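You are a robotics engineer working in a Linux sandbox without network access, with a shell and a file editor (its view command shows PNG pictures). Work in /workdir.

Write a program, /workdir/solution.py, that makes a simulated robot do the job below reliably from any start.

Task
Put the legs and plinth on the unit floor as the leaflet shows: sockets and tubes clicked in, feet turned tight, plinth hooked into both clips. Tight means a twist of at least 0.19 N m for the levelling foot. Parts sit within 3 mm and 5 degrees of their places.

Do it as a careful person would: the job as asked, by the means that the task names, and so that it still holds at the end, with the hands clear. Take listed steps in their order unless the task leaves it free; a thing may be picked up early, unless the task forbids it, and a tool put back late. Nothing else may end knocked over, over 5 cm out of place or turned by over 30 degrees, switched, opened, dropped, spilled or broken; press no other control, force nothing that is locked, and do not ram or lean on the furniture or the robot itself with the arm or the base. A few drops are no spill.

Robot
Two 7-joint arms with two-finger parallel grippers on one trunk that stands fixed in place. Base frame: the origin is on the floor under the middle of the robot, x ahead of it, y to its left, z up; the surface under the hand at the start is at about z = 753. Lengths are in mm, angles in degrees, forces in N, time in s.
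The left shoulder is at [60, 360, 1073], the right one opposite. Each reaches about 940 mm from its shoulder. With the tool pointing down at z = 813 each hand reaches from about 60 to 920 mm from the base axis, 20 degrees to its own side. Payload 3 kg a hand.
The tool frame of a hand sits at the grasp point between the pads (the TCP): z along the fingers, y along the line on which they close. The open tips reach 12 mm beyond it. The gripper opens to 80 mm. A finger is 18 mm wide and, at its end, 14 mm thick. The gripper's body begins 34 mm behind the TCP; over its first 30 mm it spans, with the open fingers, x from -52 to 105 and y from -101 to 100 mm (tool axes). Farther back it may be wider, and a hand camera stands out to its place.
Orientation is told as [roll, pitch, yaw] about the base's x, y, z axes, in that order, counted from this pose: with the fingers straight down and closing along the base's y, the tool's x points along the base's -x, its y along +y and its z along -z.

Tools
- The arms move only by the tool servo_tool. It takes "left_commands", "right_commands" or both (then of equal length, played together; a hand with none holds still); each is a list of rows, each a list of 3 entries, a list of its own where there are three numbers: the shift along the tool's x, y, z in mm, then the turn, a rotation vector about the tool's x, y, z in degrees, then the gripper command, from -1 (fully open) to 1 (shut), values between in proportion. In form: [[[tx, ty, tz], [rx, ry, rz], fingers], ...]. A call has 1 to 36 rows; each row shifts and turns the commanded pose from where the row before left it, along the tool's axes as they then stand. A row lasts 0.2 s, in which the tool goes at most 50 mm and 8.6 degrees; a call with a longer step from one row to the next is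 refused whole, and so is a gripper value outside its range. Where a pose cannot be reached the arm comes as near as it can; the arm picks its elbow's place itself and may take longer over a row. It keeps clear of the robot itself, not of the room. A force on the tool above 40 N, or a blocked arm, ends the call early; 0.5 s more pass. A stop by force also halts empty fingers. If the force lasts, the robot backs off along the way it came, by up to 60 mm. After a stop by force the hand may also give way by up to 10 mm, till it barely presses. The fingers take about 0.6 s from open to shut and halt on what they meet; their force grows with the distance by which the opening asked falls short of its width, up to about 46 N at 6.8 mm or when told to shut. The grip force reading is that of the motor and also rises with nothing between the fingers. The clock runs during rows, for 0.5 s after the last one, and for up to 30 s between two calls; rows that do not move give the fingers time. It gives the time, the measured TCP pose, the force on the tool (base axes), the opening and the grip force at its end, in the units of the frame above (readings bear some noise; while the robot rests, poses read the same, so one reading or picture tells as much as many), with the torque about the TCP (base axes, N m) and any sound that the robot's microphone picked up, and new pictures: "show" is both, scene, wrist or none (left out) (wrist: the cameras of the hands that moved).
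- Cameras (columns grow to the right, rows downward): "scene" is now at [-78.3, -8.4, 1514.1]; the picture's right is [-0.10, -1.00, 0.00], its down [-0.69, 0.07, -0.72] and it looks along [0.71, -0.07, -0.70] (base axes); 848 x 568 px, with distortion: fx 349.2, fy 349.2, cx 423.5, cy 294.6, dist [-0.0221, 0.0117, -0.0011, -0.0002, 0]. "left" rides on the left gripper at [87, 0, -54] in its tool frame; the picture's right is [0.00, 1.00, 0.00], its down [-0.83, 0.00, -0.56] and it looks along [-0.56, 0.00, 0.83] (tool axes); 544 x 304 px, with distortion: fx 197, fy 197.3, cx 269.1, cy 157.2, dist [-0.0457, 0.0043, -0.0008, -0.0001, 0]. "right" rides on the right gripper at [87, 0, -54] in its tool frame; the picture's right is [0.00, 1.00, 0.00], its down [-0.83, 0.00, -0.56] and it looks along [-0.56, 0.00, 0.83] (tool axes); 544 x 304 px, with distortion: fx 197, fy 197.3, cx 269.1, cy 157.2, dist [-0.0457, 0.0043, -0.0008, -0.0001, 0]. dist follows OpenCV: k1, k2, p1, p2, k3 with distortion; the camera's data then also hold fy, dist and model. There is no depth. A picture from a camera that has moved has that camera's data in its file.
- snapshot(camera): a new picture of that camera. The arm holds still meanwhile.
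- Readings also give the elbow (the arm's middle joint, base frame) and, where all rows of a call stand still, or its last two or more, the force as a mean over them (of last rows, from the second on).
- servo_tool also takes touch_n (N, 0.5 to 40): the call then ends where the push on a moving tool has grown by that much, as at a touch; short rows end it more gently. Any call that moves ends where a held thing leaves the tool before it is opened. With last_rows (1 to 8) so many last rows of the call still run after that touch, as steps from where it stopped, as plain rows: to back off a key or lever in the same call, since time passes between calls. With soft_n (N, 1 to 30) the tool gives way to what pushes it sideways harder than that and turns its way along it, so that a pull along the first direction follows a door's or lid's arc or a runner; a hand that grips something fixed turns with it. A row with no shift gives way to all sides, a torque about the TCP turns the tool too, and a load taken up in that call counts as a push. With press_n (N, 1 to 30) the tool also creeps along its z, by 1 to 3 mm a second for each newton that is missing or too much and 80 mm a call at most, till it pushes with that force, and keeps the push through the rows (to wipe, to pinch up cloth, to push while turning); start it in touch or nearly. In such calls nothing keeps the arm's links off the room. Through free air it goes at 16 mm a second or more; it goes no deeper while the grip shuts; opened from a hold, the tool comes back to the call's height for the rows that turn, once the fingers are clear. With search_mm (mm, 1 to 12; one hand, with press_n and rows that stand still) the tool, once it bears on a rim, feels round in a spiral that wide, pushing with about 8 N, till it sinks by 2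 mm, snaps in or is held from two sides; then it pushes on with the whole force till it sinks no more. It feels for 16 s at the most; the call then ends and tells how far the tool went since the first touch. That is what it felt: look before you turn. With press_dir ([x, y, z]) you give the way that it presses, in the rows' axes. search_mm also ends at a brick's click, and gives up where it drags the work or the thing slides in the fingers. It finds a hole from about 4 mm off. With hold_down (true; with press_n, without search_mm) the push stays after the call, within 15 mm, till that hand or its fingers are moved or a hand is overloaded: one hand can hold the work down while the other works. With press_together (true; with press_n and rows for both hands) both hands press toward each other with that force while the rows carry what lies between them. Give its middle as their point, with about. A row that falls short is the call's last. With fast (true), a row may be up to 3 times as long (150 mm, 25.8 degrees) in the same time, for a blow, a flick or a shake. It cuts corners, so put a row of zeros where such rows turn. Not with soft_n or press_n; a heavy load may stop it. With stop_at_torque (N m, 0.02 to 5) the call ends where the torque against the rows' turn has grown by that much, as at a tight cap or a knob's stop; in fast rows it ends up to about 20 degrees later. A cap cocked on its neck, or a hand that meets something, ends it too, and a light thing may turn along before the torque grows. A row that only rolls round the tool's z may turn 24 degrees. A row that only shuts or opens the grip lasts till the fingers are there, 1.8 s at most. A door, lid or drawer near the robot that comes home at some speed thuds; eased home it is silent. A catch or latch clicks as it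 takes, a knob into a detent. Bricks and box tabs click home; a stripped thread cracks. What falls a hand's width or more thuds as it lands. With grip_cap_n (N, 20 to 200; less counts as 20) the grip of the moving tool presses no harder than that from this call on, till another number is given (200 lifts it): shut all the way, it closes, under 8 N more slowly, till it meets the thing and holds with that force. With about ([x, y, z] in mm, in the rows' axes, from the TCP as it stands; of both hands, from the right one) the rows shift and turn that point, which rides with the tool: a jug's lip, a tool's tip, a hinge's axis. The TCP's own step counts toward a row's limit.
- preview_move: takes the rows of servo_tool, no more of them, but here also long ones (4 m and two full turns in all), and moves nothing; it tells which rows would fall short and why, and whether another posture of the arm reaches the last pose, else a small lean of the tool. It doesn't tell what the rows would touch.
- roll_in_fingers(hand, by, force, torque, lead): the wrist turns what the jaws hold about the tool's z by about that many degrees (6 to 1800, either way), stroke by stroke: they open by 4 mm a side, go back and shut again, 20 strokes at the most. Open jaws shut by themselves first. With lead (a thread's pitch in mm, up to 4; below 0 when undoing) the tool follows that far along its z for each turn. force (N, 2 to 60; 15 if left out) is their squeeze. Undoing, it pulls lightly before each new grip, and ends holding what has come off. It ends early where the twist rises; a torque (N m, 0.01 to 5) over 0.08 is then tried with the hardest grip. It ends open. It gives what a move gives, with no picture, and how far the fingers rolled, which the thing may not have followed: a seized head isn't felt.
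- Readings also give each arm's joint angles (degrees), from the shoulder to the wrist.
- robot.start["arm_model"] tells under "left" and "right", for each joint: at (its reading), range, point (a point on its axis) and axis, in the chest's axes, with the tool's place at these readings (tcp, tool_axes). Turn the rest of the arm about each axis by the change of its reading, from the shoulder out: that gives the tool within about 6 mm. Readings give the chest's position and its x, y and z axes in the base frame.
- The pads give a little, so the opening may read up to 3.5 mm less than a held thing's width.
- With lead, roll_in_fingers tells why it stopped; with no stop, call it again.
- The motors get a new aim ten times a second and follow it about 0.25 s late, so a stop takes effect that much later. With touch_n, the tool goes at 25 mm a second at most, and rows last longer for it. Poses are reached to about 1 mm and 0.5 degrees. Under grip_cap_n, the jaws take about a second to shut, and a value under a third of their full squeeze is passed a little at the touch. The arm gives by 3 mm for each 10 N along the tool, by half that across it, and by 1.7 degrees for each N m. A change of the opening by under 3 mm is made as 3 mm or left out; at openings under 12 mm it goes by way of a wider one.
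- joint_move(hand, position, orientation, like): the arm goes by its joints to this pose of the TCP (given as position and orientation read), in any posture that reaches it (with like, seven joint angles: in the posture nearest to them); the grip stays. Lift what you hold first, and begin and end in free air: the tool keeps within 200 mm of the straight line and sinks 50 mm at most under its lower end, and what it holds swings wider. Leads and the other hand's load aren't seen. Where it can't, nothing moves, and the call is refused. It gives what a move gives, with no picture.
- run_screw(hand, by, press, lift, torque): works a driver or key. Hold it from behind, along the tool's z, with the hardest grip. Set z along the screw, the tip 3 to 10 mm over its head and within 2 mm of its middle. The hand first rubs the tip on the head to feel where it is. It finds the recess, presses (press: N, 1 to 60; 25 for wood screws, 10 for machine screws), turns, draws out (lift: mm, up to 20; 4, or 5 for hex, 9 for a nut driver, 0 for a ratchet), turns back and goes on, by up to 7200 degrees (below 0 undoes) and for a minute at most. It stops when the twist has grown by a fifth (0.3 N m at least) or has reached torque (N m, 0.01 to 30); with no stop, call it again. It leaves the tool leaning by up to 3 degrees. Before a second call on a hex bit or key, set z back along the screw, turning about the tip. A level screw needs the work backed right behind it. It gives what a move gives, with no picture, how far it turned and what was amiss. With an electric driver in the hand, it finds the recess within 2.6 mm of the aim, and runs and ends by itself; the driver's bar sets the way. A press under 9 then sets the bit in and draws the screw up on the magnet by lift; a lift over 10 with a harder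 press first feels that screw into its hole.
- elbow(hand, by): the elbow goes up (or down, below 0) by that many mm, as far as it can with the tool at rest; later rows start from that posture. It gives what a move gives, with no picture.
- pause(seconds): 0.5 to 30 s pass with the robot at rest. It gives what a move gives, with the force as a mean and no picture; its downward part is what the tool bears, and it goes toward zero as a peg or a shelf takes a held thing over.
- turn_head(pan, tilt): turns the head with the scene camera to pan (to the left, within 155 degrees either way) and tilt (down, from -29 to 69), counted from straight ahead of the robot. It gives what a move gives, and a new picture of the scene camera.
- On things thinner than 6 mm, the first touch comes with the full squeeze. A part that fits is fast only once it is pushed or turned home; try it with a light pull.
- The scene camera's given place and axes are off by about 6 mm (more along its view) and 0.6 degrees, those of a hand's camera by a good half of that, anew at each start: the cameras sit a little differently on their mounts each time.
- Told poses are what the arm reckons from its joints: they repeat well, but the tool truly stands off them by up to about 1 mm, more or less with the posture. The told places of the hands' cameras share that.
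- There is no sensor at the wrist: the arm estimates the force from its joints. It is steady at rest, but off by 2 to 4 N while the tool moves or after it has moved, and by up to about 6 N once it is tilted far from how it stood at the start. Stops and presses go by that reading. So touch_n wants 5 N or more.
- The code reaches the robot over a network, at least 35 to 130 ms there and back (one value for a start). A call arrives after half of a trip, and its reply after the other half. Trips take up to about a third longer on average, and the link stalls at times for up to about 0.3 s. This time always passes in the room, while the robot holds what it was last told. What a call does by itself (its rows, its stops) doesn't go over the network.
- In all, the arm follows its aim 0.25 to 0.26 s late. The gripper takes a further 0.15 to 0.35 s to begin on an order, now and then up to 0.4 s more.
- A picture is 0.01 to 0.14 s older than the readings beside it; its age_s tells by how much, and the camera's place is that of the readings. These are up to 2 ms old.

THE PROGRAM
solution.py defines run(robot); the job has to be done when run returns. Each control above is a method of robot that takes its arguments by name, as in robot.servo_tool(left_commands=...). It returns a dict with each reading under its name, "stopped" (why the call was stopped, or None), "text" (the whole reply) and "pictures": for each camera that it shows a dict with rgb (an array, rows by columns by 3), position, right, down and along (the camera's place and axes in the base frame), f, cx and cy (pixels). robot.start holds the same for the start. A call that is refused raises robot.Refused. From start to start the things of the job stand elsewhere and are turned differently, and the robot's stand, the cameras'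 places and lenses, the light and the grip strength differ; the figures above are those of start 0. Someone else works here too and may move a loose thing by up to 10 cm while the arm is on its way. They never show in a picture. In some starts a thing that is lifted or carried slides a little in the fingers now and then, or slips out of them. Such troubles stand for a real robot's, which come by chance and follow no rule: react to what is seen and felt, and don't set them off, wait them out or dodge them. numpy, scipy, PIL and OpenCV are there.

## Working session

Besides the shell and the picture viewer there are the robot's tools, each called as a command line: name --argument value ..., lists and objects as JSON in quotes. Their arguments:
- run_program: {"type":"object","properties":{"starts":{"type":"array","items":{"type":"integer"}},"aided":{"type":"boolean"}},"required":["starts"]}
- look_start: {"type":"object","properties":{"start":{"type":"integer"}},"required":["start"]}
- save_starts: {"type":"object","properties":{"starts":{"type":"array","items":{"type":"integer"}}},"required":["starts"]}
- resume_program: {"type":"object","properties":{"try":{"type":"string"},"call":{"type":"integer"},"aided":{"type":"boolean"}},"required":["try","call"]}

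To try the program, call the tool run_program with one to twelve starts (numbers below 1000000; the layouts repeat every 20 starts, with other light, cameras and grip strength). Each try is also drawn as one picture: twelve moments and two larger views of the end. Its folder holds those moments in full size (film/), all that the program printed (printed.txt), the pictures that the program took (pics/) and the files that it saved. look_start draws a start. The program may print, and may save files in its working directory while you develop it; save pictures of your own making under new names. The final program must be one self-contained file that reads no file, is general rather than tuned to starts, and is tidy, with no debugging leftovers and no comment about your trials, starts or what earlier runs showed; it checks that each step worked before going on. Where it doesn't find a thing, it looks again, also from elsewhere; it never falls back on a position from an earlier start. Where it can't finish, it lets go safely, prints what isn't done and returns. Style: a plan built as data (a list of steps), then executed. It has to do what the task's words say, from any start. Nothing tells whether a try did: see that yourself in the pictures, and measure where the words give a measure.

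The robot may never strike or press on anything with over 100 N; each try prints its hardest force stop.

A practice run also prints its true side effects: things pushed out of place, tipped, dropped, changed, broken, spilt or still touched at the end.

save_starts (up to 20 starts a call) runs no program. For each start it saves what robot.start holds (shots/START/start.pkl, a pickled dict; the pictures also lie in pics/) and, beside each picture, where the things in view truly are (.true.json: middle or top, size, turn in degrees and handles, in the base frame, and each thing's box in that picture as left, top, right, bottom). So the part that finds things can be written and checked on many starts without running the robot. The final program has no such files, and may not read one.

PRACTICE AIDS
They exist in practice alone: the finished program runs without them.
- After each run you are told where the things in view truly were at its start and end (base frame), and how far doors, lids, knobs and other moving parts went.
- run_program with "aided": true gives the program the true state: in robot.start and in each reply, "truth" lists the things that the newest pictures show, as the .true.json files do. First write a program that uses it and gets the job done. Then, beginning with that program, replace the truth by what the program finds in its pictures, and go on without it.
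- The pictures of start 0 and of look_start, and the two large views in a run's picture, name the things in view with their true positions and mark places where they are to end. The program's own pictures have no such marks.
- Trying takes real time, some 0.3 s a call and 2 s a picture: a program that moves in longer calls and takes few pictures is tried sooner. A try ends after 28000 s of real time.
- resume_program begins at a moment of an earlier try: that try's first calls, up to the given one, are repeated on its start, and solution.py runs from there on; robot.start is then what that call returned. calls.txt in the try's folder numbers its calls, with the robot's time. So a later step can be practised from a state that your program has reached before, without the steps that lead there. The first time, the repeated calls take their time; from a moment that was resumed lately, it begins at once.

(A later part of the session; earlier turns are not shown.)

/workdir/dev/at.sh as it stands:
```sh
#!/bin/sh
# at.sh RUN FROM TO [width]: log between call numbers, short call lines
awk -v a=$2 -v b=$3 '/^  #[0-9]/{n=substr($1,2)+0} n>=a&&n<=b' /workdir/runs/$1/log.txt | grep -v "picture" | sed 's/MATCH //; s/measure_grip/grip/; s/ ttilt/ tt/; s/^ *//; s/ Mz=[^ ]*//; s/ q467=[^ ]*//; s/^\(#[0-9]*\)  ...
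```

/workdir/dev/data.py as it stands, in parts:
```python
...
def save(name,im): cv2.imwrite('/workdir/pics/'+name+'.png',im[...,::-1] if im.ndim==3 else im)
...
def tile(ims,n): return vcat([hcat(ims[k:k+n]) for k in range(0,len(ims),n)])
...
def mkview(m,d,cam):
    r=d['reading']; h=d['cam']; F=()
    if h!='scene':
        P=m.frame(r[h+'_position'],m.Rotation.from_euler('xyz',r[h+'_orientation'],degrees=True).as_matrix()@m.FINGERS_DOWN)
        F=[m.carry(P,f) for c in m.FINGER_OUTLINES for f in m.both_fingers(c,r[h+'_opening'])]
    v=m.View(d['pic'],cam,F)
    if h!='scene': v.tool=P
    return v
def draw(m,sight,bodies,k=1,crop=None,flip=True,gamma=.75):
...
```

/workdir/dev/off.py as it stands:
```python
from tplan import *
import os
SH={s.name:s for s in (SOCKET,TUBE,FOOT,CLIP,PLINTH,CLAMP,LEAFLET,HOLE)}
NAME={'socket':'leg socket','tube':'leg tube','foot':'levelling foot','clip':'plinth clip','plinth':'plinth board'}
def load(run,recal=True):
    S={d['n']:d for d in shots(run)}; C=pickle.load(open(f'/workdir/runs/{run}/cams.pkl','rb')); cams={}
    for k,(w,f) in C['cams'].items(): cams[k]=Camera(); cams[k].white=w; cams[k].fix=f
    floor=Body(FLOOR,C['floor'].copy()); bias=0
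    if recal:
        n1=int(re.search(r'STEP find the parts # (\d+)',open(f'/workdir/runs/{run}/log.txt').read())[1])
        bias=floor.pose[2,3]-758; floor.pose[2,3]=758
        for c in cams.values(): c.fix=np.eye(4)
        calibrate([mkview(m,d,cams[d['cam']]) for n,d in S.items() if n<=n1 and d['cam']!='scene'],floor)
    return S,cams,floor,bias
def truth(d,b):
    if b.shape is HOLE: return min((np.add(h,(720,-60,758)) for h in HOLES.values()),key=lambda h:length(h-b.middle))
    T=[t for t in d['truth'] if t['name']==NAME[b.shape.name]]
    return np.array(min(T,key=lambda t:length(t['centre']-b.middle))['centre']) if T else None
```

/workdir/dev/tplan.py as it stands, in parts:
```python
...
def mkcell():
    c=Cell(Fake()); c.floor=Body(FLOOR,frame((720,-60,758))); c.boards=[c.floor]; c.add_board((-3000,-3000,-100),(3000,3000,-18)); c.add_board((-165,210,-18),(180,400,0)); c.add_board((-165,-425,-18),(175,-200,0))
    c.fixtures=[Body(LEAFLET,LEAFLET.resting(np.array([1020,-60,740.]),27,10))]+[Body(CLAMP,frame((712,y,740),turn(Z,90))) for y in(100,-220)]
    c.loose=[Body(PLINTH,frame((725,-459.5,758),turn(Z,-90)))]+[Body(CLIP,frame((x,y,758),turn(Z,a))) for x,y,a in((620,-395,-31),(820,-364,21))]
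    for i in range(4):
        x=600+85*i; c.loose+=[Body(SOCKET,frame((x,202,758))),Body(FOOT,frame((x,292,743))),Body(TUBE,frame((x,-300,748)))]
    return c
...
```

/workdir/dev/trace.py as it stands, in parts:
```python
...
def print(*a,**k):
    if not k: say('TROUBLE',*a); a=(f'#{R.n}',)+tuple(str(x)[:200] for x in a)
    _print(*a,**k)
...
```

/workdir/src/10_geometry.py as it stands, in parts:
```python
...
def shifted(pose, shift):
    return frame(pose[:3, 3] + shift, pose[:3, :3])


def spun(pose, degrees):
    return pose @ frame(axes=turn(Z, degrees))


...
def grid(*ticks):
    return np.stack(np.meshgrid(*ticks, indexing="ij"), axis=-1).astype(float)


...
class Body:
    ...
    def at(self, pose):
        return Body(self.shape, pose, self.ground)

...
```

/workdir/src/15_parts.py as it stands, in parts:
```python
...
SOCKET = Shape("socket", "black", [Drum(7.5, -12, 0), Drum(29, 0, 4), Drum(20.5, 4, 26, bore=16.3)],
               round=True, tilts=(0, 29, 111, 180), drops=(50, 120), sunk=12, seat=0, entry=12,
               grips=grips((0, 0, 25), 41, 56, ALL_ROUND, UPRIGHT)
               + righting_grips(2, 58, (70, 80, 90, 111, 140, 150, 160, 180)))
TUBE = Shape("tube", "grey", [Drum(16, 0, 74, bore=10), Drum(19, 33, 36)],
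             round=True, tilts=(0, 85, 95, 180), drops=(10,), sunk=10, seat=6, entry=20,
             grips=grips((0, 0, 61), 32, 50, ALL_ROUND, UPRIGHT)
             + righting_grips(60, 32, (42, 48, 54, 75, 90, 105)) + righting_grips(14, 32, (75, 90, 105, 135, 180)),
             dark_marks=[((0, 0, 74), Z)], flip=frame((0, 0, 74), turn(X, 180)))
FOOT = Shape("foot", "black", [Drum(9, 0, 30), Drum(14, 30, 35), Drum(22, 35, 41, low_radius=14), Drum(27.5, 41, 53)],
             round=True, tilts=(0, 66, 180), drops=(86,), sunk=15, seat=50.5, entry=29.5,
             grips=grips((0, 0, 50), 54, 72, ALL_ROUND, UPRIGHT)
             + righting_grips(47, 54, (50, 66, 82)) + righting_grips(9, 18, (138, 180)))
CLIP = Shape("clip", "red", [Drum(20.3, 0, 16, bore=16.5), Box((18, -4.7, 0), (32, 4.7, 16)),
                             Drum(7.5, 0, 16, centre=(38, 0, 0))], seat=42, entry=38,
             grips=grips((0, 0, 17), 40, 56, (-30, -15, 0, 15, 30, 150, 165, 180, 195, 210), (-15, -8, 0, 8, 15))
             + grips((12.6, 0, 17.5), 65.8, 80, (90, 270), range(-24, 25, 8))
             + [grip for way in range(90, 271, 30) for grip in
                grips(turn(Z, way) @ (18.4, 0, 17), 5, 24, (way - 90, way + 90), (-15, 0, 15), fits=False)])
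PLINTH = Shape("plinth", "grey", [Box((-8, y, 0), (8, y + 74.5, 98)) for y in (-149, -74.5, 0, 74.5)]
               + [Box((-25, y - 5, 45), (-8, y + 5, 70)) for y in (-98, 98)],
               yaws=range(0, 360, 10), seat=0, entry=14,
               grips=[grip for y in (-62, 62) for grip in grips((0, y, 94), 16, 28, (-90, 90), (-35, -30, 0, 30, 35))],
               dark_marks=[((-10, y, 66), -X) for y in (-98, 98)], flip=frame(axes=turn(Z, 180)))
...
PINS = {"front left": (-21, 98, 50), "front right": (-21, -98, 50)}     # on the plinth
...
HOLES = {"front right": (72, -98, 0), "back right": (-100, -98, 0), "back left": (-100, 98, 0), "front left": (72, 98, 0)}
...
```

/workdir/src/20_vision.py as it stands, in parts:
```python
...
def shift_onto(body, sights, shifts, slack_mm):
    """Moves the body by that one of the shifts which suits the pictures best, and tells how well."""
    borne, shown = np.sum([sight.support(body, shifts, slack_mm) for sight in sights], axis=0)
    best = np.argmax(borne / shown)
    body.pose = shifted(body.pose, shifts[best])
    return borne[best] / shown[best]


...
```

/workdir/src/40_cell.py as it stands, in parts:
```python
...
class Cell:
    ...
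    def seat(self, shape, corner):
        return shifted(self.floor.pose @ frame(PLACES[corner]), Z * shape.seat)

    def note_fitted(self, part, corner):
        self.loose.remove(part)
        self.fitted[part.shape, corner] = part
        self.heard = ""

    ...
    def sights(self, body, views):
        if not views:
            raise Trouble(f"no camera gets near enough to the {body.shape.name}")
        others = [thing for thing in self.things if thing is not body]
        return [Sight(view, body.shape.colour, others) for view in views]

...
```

run_program --starts '[2,5,8,9,12,13,14,15]' --aided true

```text
start 2: the program ran to its end; ended at 2088 s after 1140 calls; force stops 0; side effects: none; picture: runs/021_start2/film.png
truly, at the start (base frame, mm): plinth clip middle [649.0, -372.0, 766.0], turned -87.0 degrees; plinth clip middle [784.0, -380.0, 766.0], turned -89.0 degrees; plinth board middle [725.0, -451.0, 807.0], turned -180.0 degrees; leg socket middle [600.0, 202.0, 765.0], turned -90.0 degrees; leg tube middle [600.0, -300.0, 785.0], turned -90.0 degrees; levelling foot middle [600.0, 292.0, 769.0], turned -90.0 degrees; leg socket middle [685.0, 202.0, 765.0], turned -90.0 degrees; leg tube middle [685.0, -300.0, 785.0], turned -90.0 degrees; levelling foot middle [685.0, 292.0, 769.0], turned -90.0 degrees; leg socket middle [770.0, 202.0, 765.0], turned -90.0 degrees; leg tube middle [770.0, -300.0, 785.0], turned -90.0 degrees; levelling foot middle [770.0, 292.0, 769.0], turned -90.0 degrees; leg socket middle [855.0, 202.0, 765.0], turned -90.0 degrees; leg tube middle [855.0, -300.0, 785.0], turned -90.0 degrees; levelling foot middle [855.0, 292.0, 769.0], turned -90.0 degrees
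truly, at the end (base frame, mm): plinth clip middle [805.0, 38.0, 809.0], turned -89.0 degrees; plinth clip middle [805.0, -155.0, 809.0], turned -78.0 degrees; plinth board middle [684.0, -54.0, 794.0], turned -102.0 degrees; leg socket middle [792.0, -158.0, 765.0], turned 165.0 degrees; leg tube middle [791.0, -158.0, 802.0], turned -110.0 degrees; levelling foot middle [791.0, -158.0, 835.0], turned -142.0 degrees; leg socket middle [618.0, -158.0, 768.0], turned -129.0 degrees; leg tube middle [615.0, -157.0, 804.0], turned -89.0 degrees; levelling foot middle [611.0, -157.0, 838.0], turned -132.0 degrees; leg socket middle [620.0, 38.0, 765.0], turned -121.0 degrees; leg tube middle [620.0, 38.0, 801.0], turned -74.0 degrees; levelling foot middle [620.0, 39.0, 835.0], turned -131.0 degrees; leg socket middle [792.0, 38.0, 765.0], turned -132.0 degrees; leg tube middle [792.0, 39.0, 802.0], turned -88.0 degrees; levelling foot middle [792.0, 39.0, 835.0], turned -149.0 degrees
#75 Trying to click in the front right socket: the socket slipped out of the right hand.
#141 Trying to click in the back left socket: the socket slipped out of the left hand.
#727 Trying to hook the plinth into both clips: a pin of the plinth has missed its clip.
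#780 Trying to hook the plinth into both clips: the plinth is no longer where it was.
#836 Trying to hook the plinth into both clips: the fingers did not get hold of the plinth.
#999 Trying to hook the plinth into both clips: cannot find a plinth.
#1114 Trying to hook the plinth into both clips: the plinth is no longer where it was.
#1138 Trying to hook the plinth into both clips: the plinth is no longer where it was.
#1140 Not done: hook the plinth into both clips.

start 5: the program ran to its end; ended at 1202 s after 677 calls; force stops 0; side effects: none; picture: runs/021_start5/film.png
truly, at the start (base frame, mm): plinth clip middle [643.0, -395.0, 766.0], turned -90.0 degrees; plinth clip middle [765.0, -395.0, 766.0], turned -83.0 degrees; plinth board middle [725.0, -451.0, 807.0], turned -180.0 degrees; leg socket middle [600.0, 202.0, 765.0], turned -90.0 degrees; leg tube middle [600.0, -300.0, 785.0], turned -90.0 degrees; levelling foot middle [600.0, 292.0, 769.0], turned -90.0 degrees; leg socket middle [685.0, 202.0, 765.0], turned -90.0 degrees; leg tube middle [685.0, -300.0, 785.0], turned -90.0 degrees; levelling foot middle [685.0, 292.0, 769.0], turned -90.0 degrees; leg socket middle [770.0, 202.0, 765.0], turned -90.0 degrees; leg tube middle [770.0, -300.0, 785.0], turned -90.0 degrees; levelling foot middle [770.0, 292.0, 769.0], turned -90.0 degrees; leg socket middle [855.0, 202.0, 765.0], turned -90.0 degrees; leg tube middle [855.0, -300.0, 785.0], turned -90.0 degrees; levelling foot middle [855.0, 292.0, 769.0], turned -90.0 degrees
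truly, at the end (base frame, mm): plinth clip middle [805.0, -158.0, 808.0], turned -91.0 degrees; plinth clip middle [805.0, 38.0, 809.0], turned -90.0 degrees; plinth board middle [842.0, -61.0, 807.0], turned -90.0 degrees; leg socket middle [792.0, -158.0, 765.0], turned -142.0 degrees; leg tube middle [792.0, -158.0, 801.0], turned -106.0 degrees; levelling foot middle [792.0, -158.0, 835.0], turned -140.0 degrees; leg socket middle [620.0, -158.0, 765.0], turned -145.0 degrees; leg tube middle [619.0, -158.0, 802.0], turned -106.0 degrees; levelling foot middle [619.0, -159.0, 835.0], turned -147.0 degrees; leg socket middle [620.0, 38.0, 765.0], turned -108.0 degrees; leg tube middle [620.0, 38.0, 802.0], turned -69.0 degrees; levelling foot middle [620.0, 38.0, 835.0], turned -121.0 degrees; leg socket middle [792.0, 38.0, 765.0], turned -130.0 degrees; leg tube middle [792.0, 38.0, 802.0], turned -91.0 degrees; levelling foot middle [791.0, 38.0, 835.0], turned -135.0 degrees
#677 Done: sockets and tubes clicked in, feet tight, plinth hooked into both clips.

start 8: the program ran to its end; ended at 1197 s after 685 calls; force stops 0; side effects: none; picture: runs/021_start8/film.png
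truly, at the start (base frame, mm): plinth clip middle [617.0, -390.0, 766.0], turned -95.0 degrees; plinth clip middle [726.0, -379.0, 766.0], turned -89.0 degrees; plinth board middle [725.0, -451.0, 807.0], turned -180.0 degrees; leg socket middle [600.0, 202.0, 765.0], turned -90.0 degrees; leg tube middle [600.0, -300.0, 785.0], turned -90.0 degrees; levelling foot middle [600.0, 292.0, 769.0], turned -90.0 degrees; leg socket middle [685.0, 202.0, 765.0], turned -90.0 degrees; leg tube middle [685.0, -300.0, 785.0], turned -90.0 degrees; levelling foot middle [685.0, 292.0, 769.0], turned -90.0 degrees; leg socket middle [770.0, 202.0, 765.0], turned -90.0 degrees; leg tube middle [770.0, -300.0, 785.0], turned -90.0 degrees; levelling foot middle [770.0, 292.0, 769.0], turned -90.0 degrees; leg socket middle [855.0, 202.0, 765.0], turned -90.0 degrees; leg tube middle [855.0, -300.0, 785.0], turned -90.0 degrees; levelling foot middle [855.0, 292.0, 769.0], turned -90.0 degrees; leaflet middle [1039.0, -74.0, 873.0], turned -83.0 degrees
truly, at the end (base frame, mm): plinth clip middle [805.0, -158.0, 808.0], turned -89.0 degrees; plinth clip middle [805.0, 38.0, 808.0], turned -89.0 degrees; plinth board middle [842.0, -59.0, 807.0], turned -90.0 degrees; leg socket middle [792.0, -158.0, 765.0], turned -133.0 degrees; leg tube middle [792.0, -158.0, 801.0], turned -89.0 degrees; levelling foot middle [792.0, -158.0, 835.0], turned -135.0 degrees; leg socket middle [620.0, -158.0, 765.0], turned -128.0 degrees; leg tube middle [620.0, -158.0, 801.0], turned -83.0 degrees; levelling foot middle [620.0, -158.0, 835.0], turned -141.0 degrees; leg socket middle [620.0, 38.0, 765.0], turned -128.0 degrees; leg tube middle [619.0, 38.0, 802.0], turned -81.0 degrees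; levelling foot middle [619.0, 38.0, 835.0], turned -133.0 degrees; leg socket middle [792.0, 38.0, 765.0], turned -127.0 degrees; leg tube middle [792.0, 38.0, 801.0], turned -93.0 degrees; levelling foot middle [792.0, 38.0, 835.0], turned -130.0 degrees
#685 Done: sockets and tubes clicked in, feet tight, plinth hooked into both clips.

start 9: the program ran to its end; ended at 1267 s after 698 calls; force stops 0; side effects: none; picture: runs/021_start9/film.png
truly, at the start (base frame, mm): plinth clip middle [688.0, -394.0, 766.0], turned -98.0 degrees; plinth clip middle [832.0, -372.0, 766.0], turned -80.0 degrees; plinth board middle [725.0, -451.0, 807.0], turned -180.0 degrees; leg socket middle [600.0, 202.0, 765.0], turned -90.0 degrees; leg tube middle [600.0, -300.0, 785.0], turned -90.0 degrees; levelling foot middle [600.0, 292.0, 769.0], turned -90.0 degrees; leg socket middle [685.0, 202.0, 765.0], turned -90.0 degrees; leg tube middle [685.0, -300.0, 785.0], turned -90.0 degrees; levelling foot middle [685.0, 292.0, 769.0], turned -90.0 degrees; leg socket middle [770.0, 202.0, 765.0], turned -90.0 degrees; leg tube middle [770.0, -300.0, 785.0], turned -90.0 degrees; levelling foot middle [770.0, 292.0, 769.0], turned -90.0 degrees; leg socket middle [855.0, 202.0, 765.0], turned -90.0 degrees; leg tube middle [855.0, -300.0, 785.0], turned -90.0 degrees; levelling foot middle [855.0, 292.0, 769.0], turned -90.0 degrees
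truly, at the end (base frame, mm): plinth clip middle [804.0, 39.0, 808.0], turned -90.0 degrees; plinth clip middle [804.0, -158.0, 808.0], turned -89.0 degrees; plinth board middle [841.0, -59.0, 807.0], turned -90.0 degrees; leg socket middle [792.0, -158.0, 765.0], turned -137.0 degrees; leg tube middle [792.0, -158.0, 801.0], turned -99.0 degrees; levelling foot middle [792.0, -158.0, 835.0], turned -139.0 degrees; leg socket middle [620.0, -158.0, 765.0], turned -127.0 degrees; leg tube middle [620.0, -158.0, 802.0], turned -85.0 degrees; levelling foot middle [619.0, -157.0, 835.0], turned -130.0 degrees; leg socket middle [620.0, 38.0, 765.0], turned -107.0 degrees; leg tube middle [620.0, 39.0, 802.0], turned -77.0 degrees; levelling foot middle [620.0, 39.0, 835.0], turned -111.0 degrees; leg socket middle [792.0, 38.0, 765.0], turned -129.0 degrees; leg tube middle [792.0, 38.0, 801.0], turned -90.0 degrees; levelling foot middle [792.0, 38.0, 835.0], turned -149.0 degrees
#698 Done: sockets and tubes clicked in, feet tight, plinth hooked into both clips.

start 12: the program ran to its end; ended at 1199 s after 680 calls; force stops 0; side effects: none; picture: runs/021_start12/film.png
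truly, at the start (base frame, mm): plinth clip middle [688.0, -375.0, 766.0], turned -88.0 degrees; plinth clip middle [836.0, -392.0, 766.0], turned -96.0 degrees; plinth board middle [725.0, -451.0, 807.0], turned -180.0 degrees; leg socket middle [600.0, 202.0, 765.0], turned -90.0 degrees; leg tube middle [600.0, -300.0, 785.0], turned -90.0 degrees; levelling foot middle [600.0, 292.0, 769.0], turned -90.0 degrees; leg socket middle [685.0, 202.0, 765.0], turned -90.0 degrees; leg tube middle [685.0, -300.0, 785.0], turned -90.0 degrees; levelling foot middle [685.0, 292.0, 769.0], turned -90.0 degrees; leg socket middle [770.0, 202.0, 765.0], turned -90.0 degrees; leg tube middle [770.0, -300.0, 785.0], turned -90.0 degrees; levelling foot middle [770.0, 292.0, 769.0], turned -90.0 degrees; leg socket middle [855.0, 202.0, 765.0], turned -90.0 degrees; leg tube middle [855.0, -300.0, 785.0], turned -90.0 degrees; levelling foot middle [855.0, 292.0, 769.0], turned -90.0 degrees
truly, at the end (base frame, mm): plinth clip middle [805.0, 38.0, 808.0], turned -89.0 degrees; plinth clip middle [805.0, -158.0, 808.0], turned -89.0 degrees; plinth board middle [842.0, -59.0, 807.0], turned -90.0 degrees; leg socket middle [792.0, -158.0, 765.0], turned -142.0 degrees; leg tube middle [792.0, -158.0, 802.0], turned -110.0 degrees; levelling foot middle [793.0, -158.0, 835.0], turned -143.0 degrees; leg socket middle [620.0, -158.0, 765.0], turned -129.0 degrees; leg tube middle [620.0, -158.0, 801.0], turned -95.0 degrees; levelling foot middle [620.0, -158.0, 835.0], turned -146.0 degrees; leg socket middle [620.0, 38.0, 766.0], turned -119.0 degrees; leg tube middle [620.0, 38.0, 802.0], turned -82.0 degrees; levelling foot middle [620.0, 38.0, 836.0], turned -134.0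 degrees; leg socket middle [792.0, 38.0, 765.0], turned -126.0 degrees; leg tube middle [792.0, 38.0, 801.0], turned -84.0 degrees; levelling foot middle [793.0, 38.0, 835.0], turned -136.0 degrees
#680 Done: sockets and tubes clicked in, feet tight, plinth hooked into both clips.

start 13: the program ran to its end; ended at 1285 s after 706 calls; force stops 0; side effects: none; picture: runs/021_start13/film.png
truly, at the start (base frame, mm): plinth clip middle [648.0, -383.0, 766.0], turned -69.0 degrees; plinth clip middle [818.0, -384.0, 766.0], turned -105.0 degrees; plinth board middle [725.0, -451.0, 807.0], turned -180.0 degrees; leg socket middle [600.0, 202.0, 765.0], turned -90.0 degrees; leg tube middle [600.0, -300.0, 785.0], turned -90.0 degrees; levelling foot middle [600.0, 292.0, 769.0], turned -90.0 degrees; leg socket middle [685.0, 202.0, 765.0], turned -90.0 degrees; leg tube middle [685.0, -300.0, 785.0], turned -90.0 degrees; levelling foot middle [685.0, 292.0, 769.0], turned -90.0 degrees; leg socket middle [770.0, 202.0, 765.0], turned -90.0 degrees; leg tube middle [770.0, -300.0, 785.0], turned -90.0 degrees; levelling foot middle [770.0, 292.0, 769.0], turned -90.0 degrees; leg socket middle [855.0, 202.0, 765.0], turned -90.0 degrees; leg tube middle [855.0, -300.0, 785.0], turned -90.0 degrees; levelling foot middle [855.0, 292.0, 769.0], turned -90.0 degrees
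truly, at the end (base frame, mm): plinth clip middle [805.0, 38.0, 808.0], turned -91.0 degrees; plinth clip middle [805.0, -158.0, 809.0], turned -91.0 degrees; plinth board middle [842.0, -61.0, 807.0], turned -90.0 degrees; leg socket middle [792.0, -158.0, 765.0], turned -133.0 degrees; leg tube middle [792.0, -158.0, 801.0], turned -92.0 degrees; levelling foot middle [791.0, -158.0, 835.0], turned -143.0 degrees; leg socket middle [620.0, -158.0, 765.0], turned -139.0 degrees; leg tube middle [620.0, -158.0, 802.0], turned -98.0 degrees; levelling foot middle [619.0, -157.0, 835.0], turned -148.0 degrees; leg socket middle [620.0, 38.0, 765.0], turned -119.0 degrees; leg tube middle [620.0, 38.0, 802.0], turned -75.0 degrees; levelling foot middle [620.0, 38.0, 835.0], turned -126.0 degrees; leg socket middle [792.0, 38.0, 765.0], turned -129.0 degrees; leg tube middle [792.0, 38.0, 801.0], turned -89.0 degrees; levelling foot middle [791.0, 38.0, 835.0], turned -132.0 degrees
#706 Done: sockets and tubes clicked in, feet tight, plinth hooked into both clips.

start 14: the program ran to its end; ended at 1253 s after 740 calls; force stops 0; side effects: none; picture: runs/021_start14/film.png
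truly, at the start (base frame, mm): plinth clip middle [693.0, -382.0, 766.0], turned -73.0 degrees; plinth clip middle [801.0, -386.0, 766.0], turned -100.0 degrees; plinth board middle [725.0, -451.0, 807.0], turned -180.0 degrees; leg socket middle [600.0, 202.0, 765.0], turned -90.0 degrees; leg tube middle [600.0, -300.0, 785.0], turned -90.0 degrees; levelling foot middle [600.0, 292.0, 769.0], turned -90.0 degrees; leg socket middle [685.0, 202.0, 765.0], turned -90.0 degrees; leg tube middle [685.0, -300.0, 785.0], turned -90.0 degrees; levelling foot middle [685.0, 292.0, 769.0], turned -90.0 degrees; leg socket middle [770.0, 202.0, 765.0], turned -90.0 degrees; leg tube middle [770.0, -300.0, 785.0], turned -90.0 degrees; levelling foot middle [770.0, 292.0, 769.0], turned -90.0 degrees; leg socket middle [855.0, 202.0, 765.0], turned -90.0 degrees; leg tube middle [855.0, -300.0, 785.0], turned -90.0 degrees; levelling foot middle [855.0, 292.0, 769.0], turned -90.0 degrees
truly, at the end (base frame, mm): plinth clip middle [804.0, -159.0, 809.0], turned -89.0 degrees; plinth clip middle [805.0, 38.0, 809.0], turned -90.0 degrees; plinth board middle [842.0, -60.0, 807.0], turned -90.0 degrees; leg socket middle [792.0, -158.0, 766.0], turned -135.0 degrees; leg tube middle [791.0, -159.0, 802.0], turned -90.0 degrees; levelling foot middle [791.0, -160.0, 836.0], turned -138.0 degrees; leg socket middle [620.0, -158.0, 765.0], turned -128.0 degrees; leg tube middle [620.0, -158.0, 801.0], turned -86.0 degrees; levelling foot middle [620.0, -159.0, 835.0], turned -149.0 degrees; leg socket middle [620.0, 38.0, 766.0], turned -118.0 degrees; leg tube middle [620.0, 38.0, 802.0], turned -77.0 degrees; levelling foot middle [619.0, 37.0, 836.0], turned -120.0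 degrees; leg socket middle [792.0, 38.0, 766.0], turned -140.0 degrees; leg tube middle [792.0, 37.0, 802.0], turned -94.0 degrees; levelling foot middle [792.0, 37.0, 836.0], turned -150.0 degrees
#740 Done: sockets and tubes clicked in, feet tight, plinth hooked into both clips.

start 15: the program ran to its end; ended at 1265 s after 703 calls; force stops 0; side effects: none; picture: runs/021_start15/film.png
truly, at the start (base frame, mm): plinth clip middle [631.0, -392.0, 766.0], turned -80.0 degrees; plinth clip middle [771.0, -371.0, 766.0], turned -95.0 degrees; plinth board middle [725.0, -451.0, 807.0], turned -180.0 degrees; leg socket middle [600.0, 202.0, 765.0], turned -90.0 degrees; leg tube middle [600.0, -300.0, 785.0], turned -90.0 degrees; levelling foot middle [600.0, 292.0, 769.0], turned -90.0 degrees; leg socket middle [685.0, 202.0, 765.0], turned -90.0 degrees; leg tube middle [685.0, -300.0, 785.0], turned -90.0 degrees; levelling foot middle [685.0, 292.0, 769.0], turned -90.0 degrees; leg socket middle [770.0, 202.0, 765.0], turned -90.0 degrees; leg tube middle [770.0, -300.0, 785.0], turned -90.0 degrees; levelling foot middle [770.0, 292.0, 769.0], turned -90.0 degrees; leg socket middle [855.0, 202.0, 765.0], turned -90.0 degrees; leg tube middle [855.0, -300.0, 785.0], turned -90.0 degrees; levelling foot middle [855.0, 292.0, 769.0], turned -90.0 degrees
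truly, at the end (base frame, mm): plinth clip middle [806.0, -159.0, 809.0], turned -89.0 degrees; plinth clip middle [806.0, 37.0, 809.0], turned -89.0 degrees; plinth board middle [843.0, -60.0, 807.0], turned -90.0 degrees; leg socket middle [792.0, -158.0, 765.0], turned -164.0 degrees; leg tube middle [793.0, -159.0, 802.0], turned -104.0 degrees; levelling foot middle [793.0, -159.0, 835.0], turned -137.0 degrees; leg socket middle [620.0, -158.0, 765.0], turned -160.0 degrees; leg tube middle [620.0, -159.0, 802.0], turned -124.0 degrees; levelling foot middle [620.0, -159.0, 835.0], turned -168.0 degrees; leg socket middle [620.0, 38.0, 766.0], turned -118.0 degrees; leg tube middle [619.0, 37.0, 802.0], turned -77.0 degrees; levelling foot middle [619.0, 36.0, 836.0], turned -131.0 degrees; leg socket middle [792.0, 38.0, 766.0], turned -128.0 degrees; leg tube middle [792.0, 37.0, 802.0], turned -90.0 degrees; levelling foot middle [792.0, 37.0, 836.0], turned -132.0 degrees
#629 Trying to hook the plinth into both clips: the plinth slipped out of the right hand.
#703 Done: sockets and tubes clicked in, feet tight, plinth hooked into both clips.
```

```bash
cd /workdir; n=$(grep "STEP hook" runs/021_start2/log.txt | awk '{print $NF}'); dev/at.sh 021_start2 $n 745 200 | grep -v "^#[0-9]* [lr][0-9]*  p=.[0-9.]*,[-0-9.]*,1[01]" | cut -c1-200 | head -60
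```

```text
PRIOR tighten foot [791.7,39.2,835.5] tilt 0 yaw -30.2 ERR [-0.3,0.2,0.5] tt 1
measure foot [791.3,39.6,836.6] tilt 0 yaw -30.2 ERR [-0.7,0.6,1.6] tt 1 q 0.80
STEP hook the plinth into both clips # 664
MOVE fit 0.0s (right,plinth [724.5,-449.3,807.5] tilt 0 yaw -89.9 ERR [-0.5,1.7,0.5] tt 0 tyaw -90.0,[0.0,-62.0,94.0],pitch,30,twists,[-13,-83],spare,[279,3])
#669 r15  p=[662.6,-458.4,886.6] o=[-0.2,-29.6,0.3] F=[-3.0,0.4,-0.3] op=28.1 
#670 r2  p=[662.7,-458.1,888.5] o=[-0.2,-30.1,-0.2] F=[-2.1,-0.4,0.8] op=28.1 
PRIOR take plinth [724.5,-449.3,807.5] tilt 0 yaw -89.9 ERR [-0.5,1.7,0.5] tt 0 tyaw -90.0
measure plinth [724.6,-449.9,807.5] tilt 0 yaw -90.0 ERR [-0.4,1.1,0.5] tt 0 tyaw -90.0 q 0.43
#672 r5  p=[662.3,-458.1,852.6] o=[-0.2,-30.1,-0.1] F=[-3.5,-0.3,0.9] op=28.1 
#673 r1  p=[662.3,-458.6,852.5] o=[-0.4,-30.1,-0.1] F=[-2.9,-2.3,0.7] op=16.1 
#674 r3  p=[661.4,-458.2,888.3] o=[-0.2,-29.7,-0.1] F=[-1.5,0.6,-3.1] op=16.1 
#675 r22  p=[851.3,-121.6,878.8] o=[-0.6,-29.8,90.0] F=[-0.7,1.9,0.2] op=16.1 
#677 l27  p=[772.9,34.8,952.8] o=[-22.2,-12.0,38.0] F=[-1.2,0.8,0.4] op=71.5 
#678 l2  p=[771.7,34.4,951.1] o=[-21.8,-12.3,37.9] F=[-0.7,0.3,-0.6] op=71.5 
#681 l11  p=[804.4,22.4,962.1] o=[0.0,-9.8,-24.5] F=[-0.3,0.4,0.4] op=71.5 
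#684 l10  p=[806.7,23.8,962.9] o=[8.6,-4.9,-84.8] F=[-0.5,0.0,0.2] op=71.5 
#687 l10  p=[809.1,22.5,963.9] o=[8.6,4.9,-144.1] F=[-0.9,-0.6,0.1] op=71.5 
PRIOR grip plinth [843.5,-59.4,833.5] tilt 1 yaw -0.3 ERR [0.5,-0.4,0.5] tt 0 tyaw 0.0
grip plinth [844.5,-59.3,831.9] tilt 1 yaw -0.3 ERR [1.5,-0.3,-1.1] tt 0 tyaw 0.0 q 0.63
#689 r2  p=[850.1,-121.3,871.4] o=[0.6,-30.1,89.4] F=[-1.7,1.8,0.3] op=16.1 
#692 r8 {P: 8} p=[850.0,-121.8,861.0] o=[0.6,-30.1,89.4] F=[-1.7,1.1,-0.9] op=16.1 
#693 r3 {P: 8,S: 7} p=[851.1,-113.3,852.6] o=[1.0,-30.9,88.7] F=[-7.1,1.9,9.1] op=16.1 [right hand out of reach,approached as far as the arm can: row 3 (row 3: the arm is stretched; short by 0.0 mm,we
#694 r5 {P: 1,soft_n: 4} p=[851.2,-114.0,856.1] o=[0.6,-29.8,88.8] F=[-5.9,0.4,-1.0] op=16.1 
#695 r1  p=[853.5,-113.3,857.1] o=[0.2,-30.0,88.3] F=[-2.2,0.8,2.8] op=28.1 
#696 r2  p=[853.2,-113.4,893.8] o=[0.2,-30.0,88.3] F=[-2.5,1.5,2.3] op=28.1 
#697 r2  p=[851.2,-114.4,892.0] o=[0.8,-30.0,88.5] F=[-1.6,1.9,2.8] op=28.1 
#701 l28  p=[805.1,19.5,962.0] o=[-8.6,-5.1,35.9] F=[0.2,-0.7,-0.2] op=71.5 
#704 l10  p=[805.2,22.3,961.0] o=[0.0,-10.1,-24.5] F=[0.0,0.0,0.7] op=71.5 
#705 l2  p=[805.1,22.0,963.2] o=[0.0,-10.1,-24.4] F=[0.1,-0.8,0.3] op=71.5 
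#708 l10  p=[806.6,24.3,963.7] o=[8.7,-4.8,-84.8] F=[0.0,-0.4,-0.2] op=71.5 
#711 l10  p=[809.2,23.1,964.6] o=[8.3,4.9,-144.1] F=[0.5,0.2,-0.9] op=71.5 
#716 r25  p=[805.1,-134.6,963.0] o=[8.5,-5.0,-43.5] F=[-2.5,-0.3,2.1] op=28.1 
#719 r10  p=[804.8,-137.5,961.7] o=[0.0,-9.9,16.8] F=[-1.9,1.6,2.2] op=28.1 
#720 r2  p=[803.6,-136.7,963.4] o=[0.0,-9.9,16.8] F=[-1.8,-0.4,3.6] op=28.1 
#723 r10  p=[805.0,-138.8,963.3] o=[-8.7,-4.7,77.1] F=[-2.9,0.1,-0.5] op=28.1 
#726 r10  p=[807.1,-138.1,964.3] o=[-8.8,5.1,136.5] F=[-1.5,-0.1,1.6] op=28.1 
check_plinth plinth [842.7,-49.7,806.2] tilt 0 yaw -0.7 ERR [0.7,1.3,-0.8] tt 0 tyaw -1.0 q 0.59
see_eye clip [805.4,42.3,808.5] tilt 0 yaw 11.4 ERR [-0.6,1.3,0.5] tt 1 tyaw 12.0 q 0.62
see_eye clip [803.6,-155.3,808.5] tilt 0 yaw 3.2 ERR [-1.4,-0.3,-0.5] tt 0 tyaw 12.0 q 0.55
TROUBLE Trying to hook the plinth into both clips: a pin of the plinth has missed its clip.
#729 r1  p=[807.1,-138.3,964.3] o=[-8.8,5.1,136.3] F=[-1.5,-0.1,1.5] op=43.9 
MOVE fit 0.0s (right,plinth [842.7,-49.7,806.2] tilt 0 yaw -0.7 ERR [0.7,1.3,-0.8] tt 0 tyaw -1.0,[0.0,-62.0,94.0],pitch,30,twists,[-82,-83],spare,[3,3])
#731 r1  p=[807.2,-138.3,964.3] o=[-8.8,5.1,136.3] F=[-1.5,-0.1,1.6] op=28.1 
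#732 r12  p=[850.6,-111.6,887.3] o=[0.2,-30.0,89.4] F=[-1.6,0.2,3.4] op=28.1 
PRIOR take plinth [842.7,-49.7,806.2] tilt 0 yaw -0.7 ERR [0.7,1.3,-0.8] tt 0 tyaw -1.0
measure plinth [842.2,-50.1,806.2] tilt 0 yaw -0.5 ERR [0.2,0.9,-0.8] tt 0 tyaw -1.0 q 0.57
#734 r5  p=[850.1,-112.2,851.4] o=[0.1,-30.0,89.5] F=[-1.8,0.6,4.8] op=28.1 
#735 r1  p=[850.2,-112.3,851.5] o=[0.1,-30.0,89.5] F=[-2.1,0.1,5.0] op=16.1 
#736 r3  p=[849.9,-112.2,887.5] o=[0.1,-29.7,89.5] F=[-1.6,1.2,-1.4] op=16.1 
#737 r13  p=[698.1,-120.5,889.0] o=[0.2,-30.0,74.9] F=[-3.4,0.9,-0.5] op=16.1 
#738 r2  p=[697.5,-120.6,863.5] o=[0.2,-30.0,75.0] F=[-2.5,-0.1,-0.1] op=16.1 
#739 r4 {touch_n: 7} p=[698.3,-120.6,851.4] o=[0.2,-30.2,75.0] F=[-3.3,0.9,4.8] op=16.1 
#740 r1  p=[698.3,-120.5,851.5] o=[0.3,-30.2,75.0] F=[-1.7,1.5,2.8] op=28.1 
#741 r2  p=[697.5,-120.5,885.7] o=[0.1,-29.8,74.9] F=[-1.6,1.6,1.8] op=28.1 
#744 l29  p=[791.7,39.1,892.6] o=[0.3,0.1,-23.7] F=[-0.3,0.2,0.5] op=71.5 
#745 l2  p=[791.8,39.6,895.4] o=[-0.1,-0.2,-23.7] F=[0.9,0.2,0.8] op=71.5 
```

View /workdir/runs/021_start2/film.png

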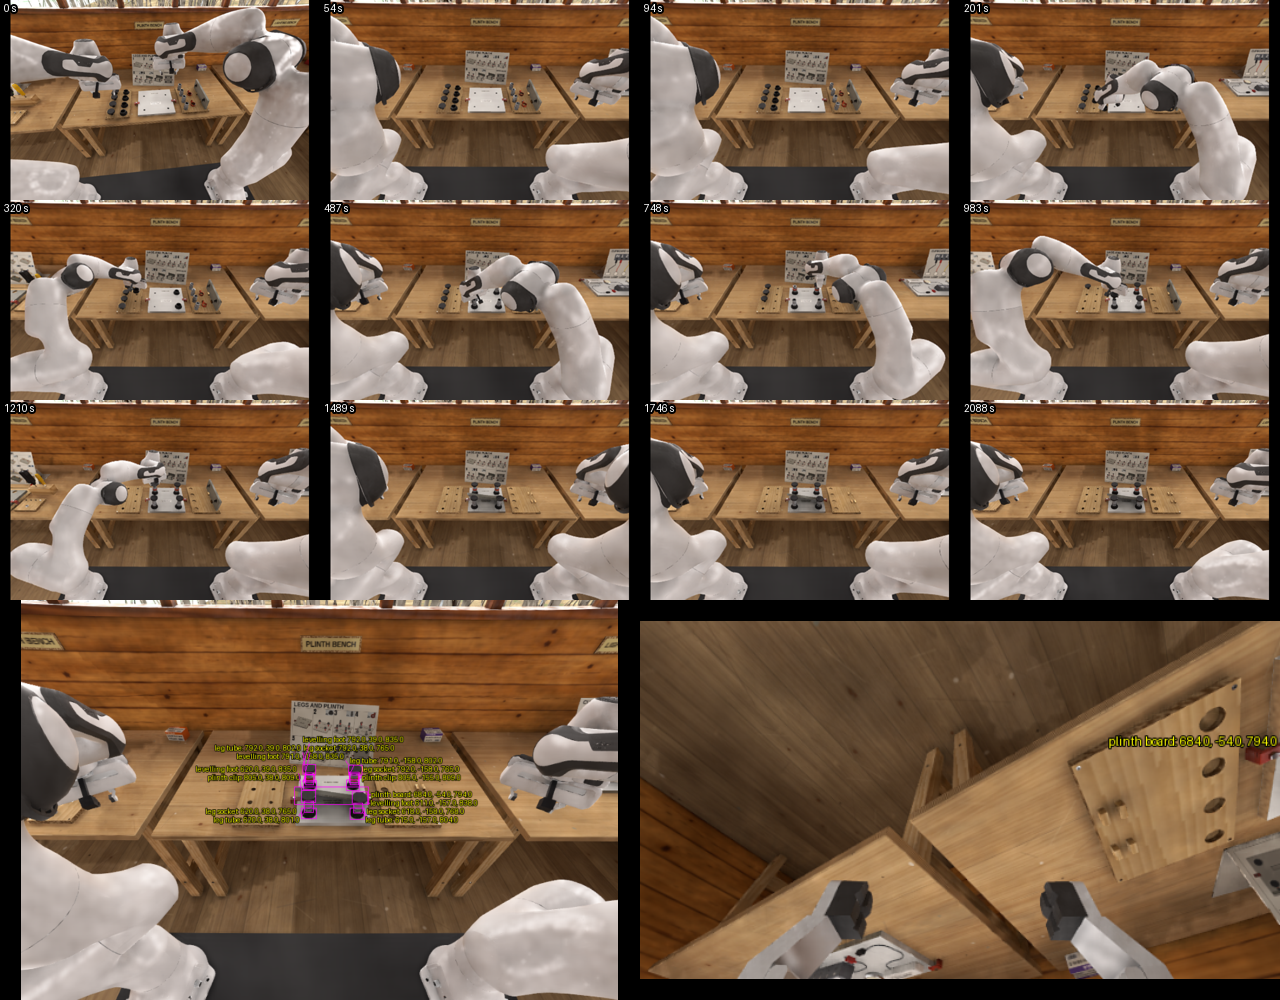

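```bash
cd /workdir/dev && cat > t6.py <<'EOF'
from off import *
run='021_start2'; S,cams,floor,bias=load(run,False); c=mkcell(); c.floor=floor
for s in [SOCKET,TUBE,CLIP,FOOT]:
    for corner in (PINS if s is CLIP else HOLES):
        p=[p for p in c.loose if p.shape is s][-1]; p.pose=c.seat(s,corner); c.note_fitted(p,corner)
P=c.loose[0]; P.pose=spun(shifted(c.seat(PLINTH,'front'),(0,9.5,0)),-.7)
ns=[n for n in S if 697<n<729]; V=[mkview(m,S[n],cams[S[n]['cam']]) for n in ns]; ims=[]
for corner in PINS:
    clip=c.fitted[CLIP,corner]; ss=c.sights(clip,V)
    print(corner,[(y,round(float(shift_onto(clip.at(spun(clip.pose,y)),ss,grid([-1,0,1],[-1,0,1],[0]).reshape(-1,3),0)),2)) for y in range(-20,25,4)])
    b=clip.at(spun(clip.pose,12)); ims+=[draw(m,s,[b],4,110) for s in (ss[:4] if 'left' in corner else ss[4:])]
save('cl',tile(ims,4))
EOF
python3 t6.py
```

```text
front left [(-20, 0.36), (-16, 0.39), (-12, 0.4), (-8, 0.43), (-4, 0.43), (0, 0.43), (4, 0.47), (8, 0.55), (12, 0.57), (16, 0.52), (20, 0.48), (24, 0.45)]
front right [(-20, 0.39), (-16, 0.4), (-12, 0.42), (-8, 0.43), (-4, 0.45), (0, 0.48), (4, 0.5), (8, 0.51), (12, 0.51), (16, 0.51), (20, 0.46), (24, 0.42)]
```

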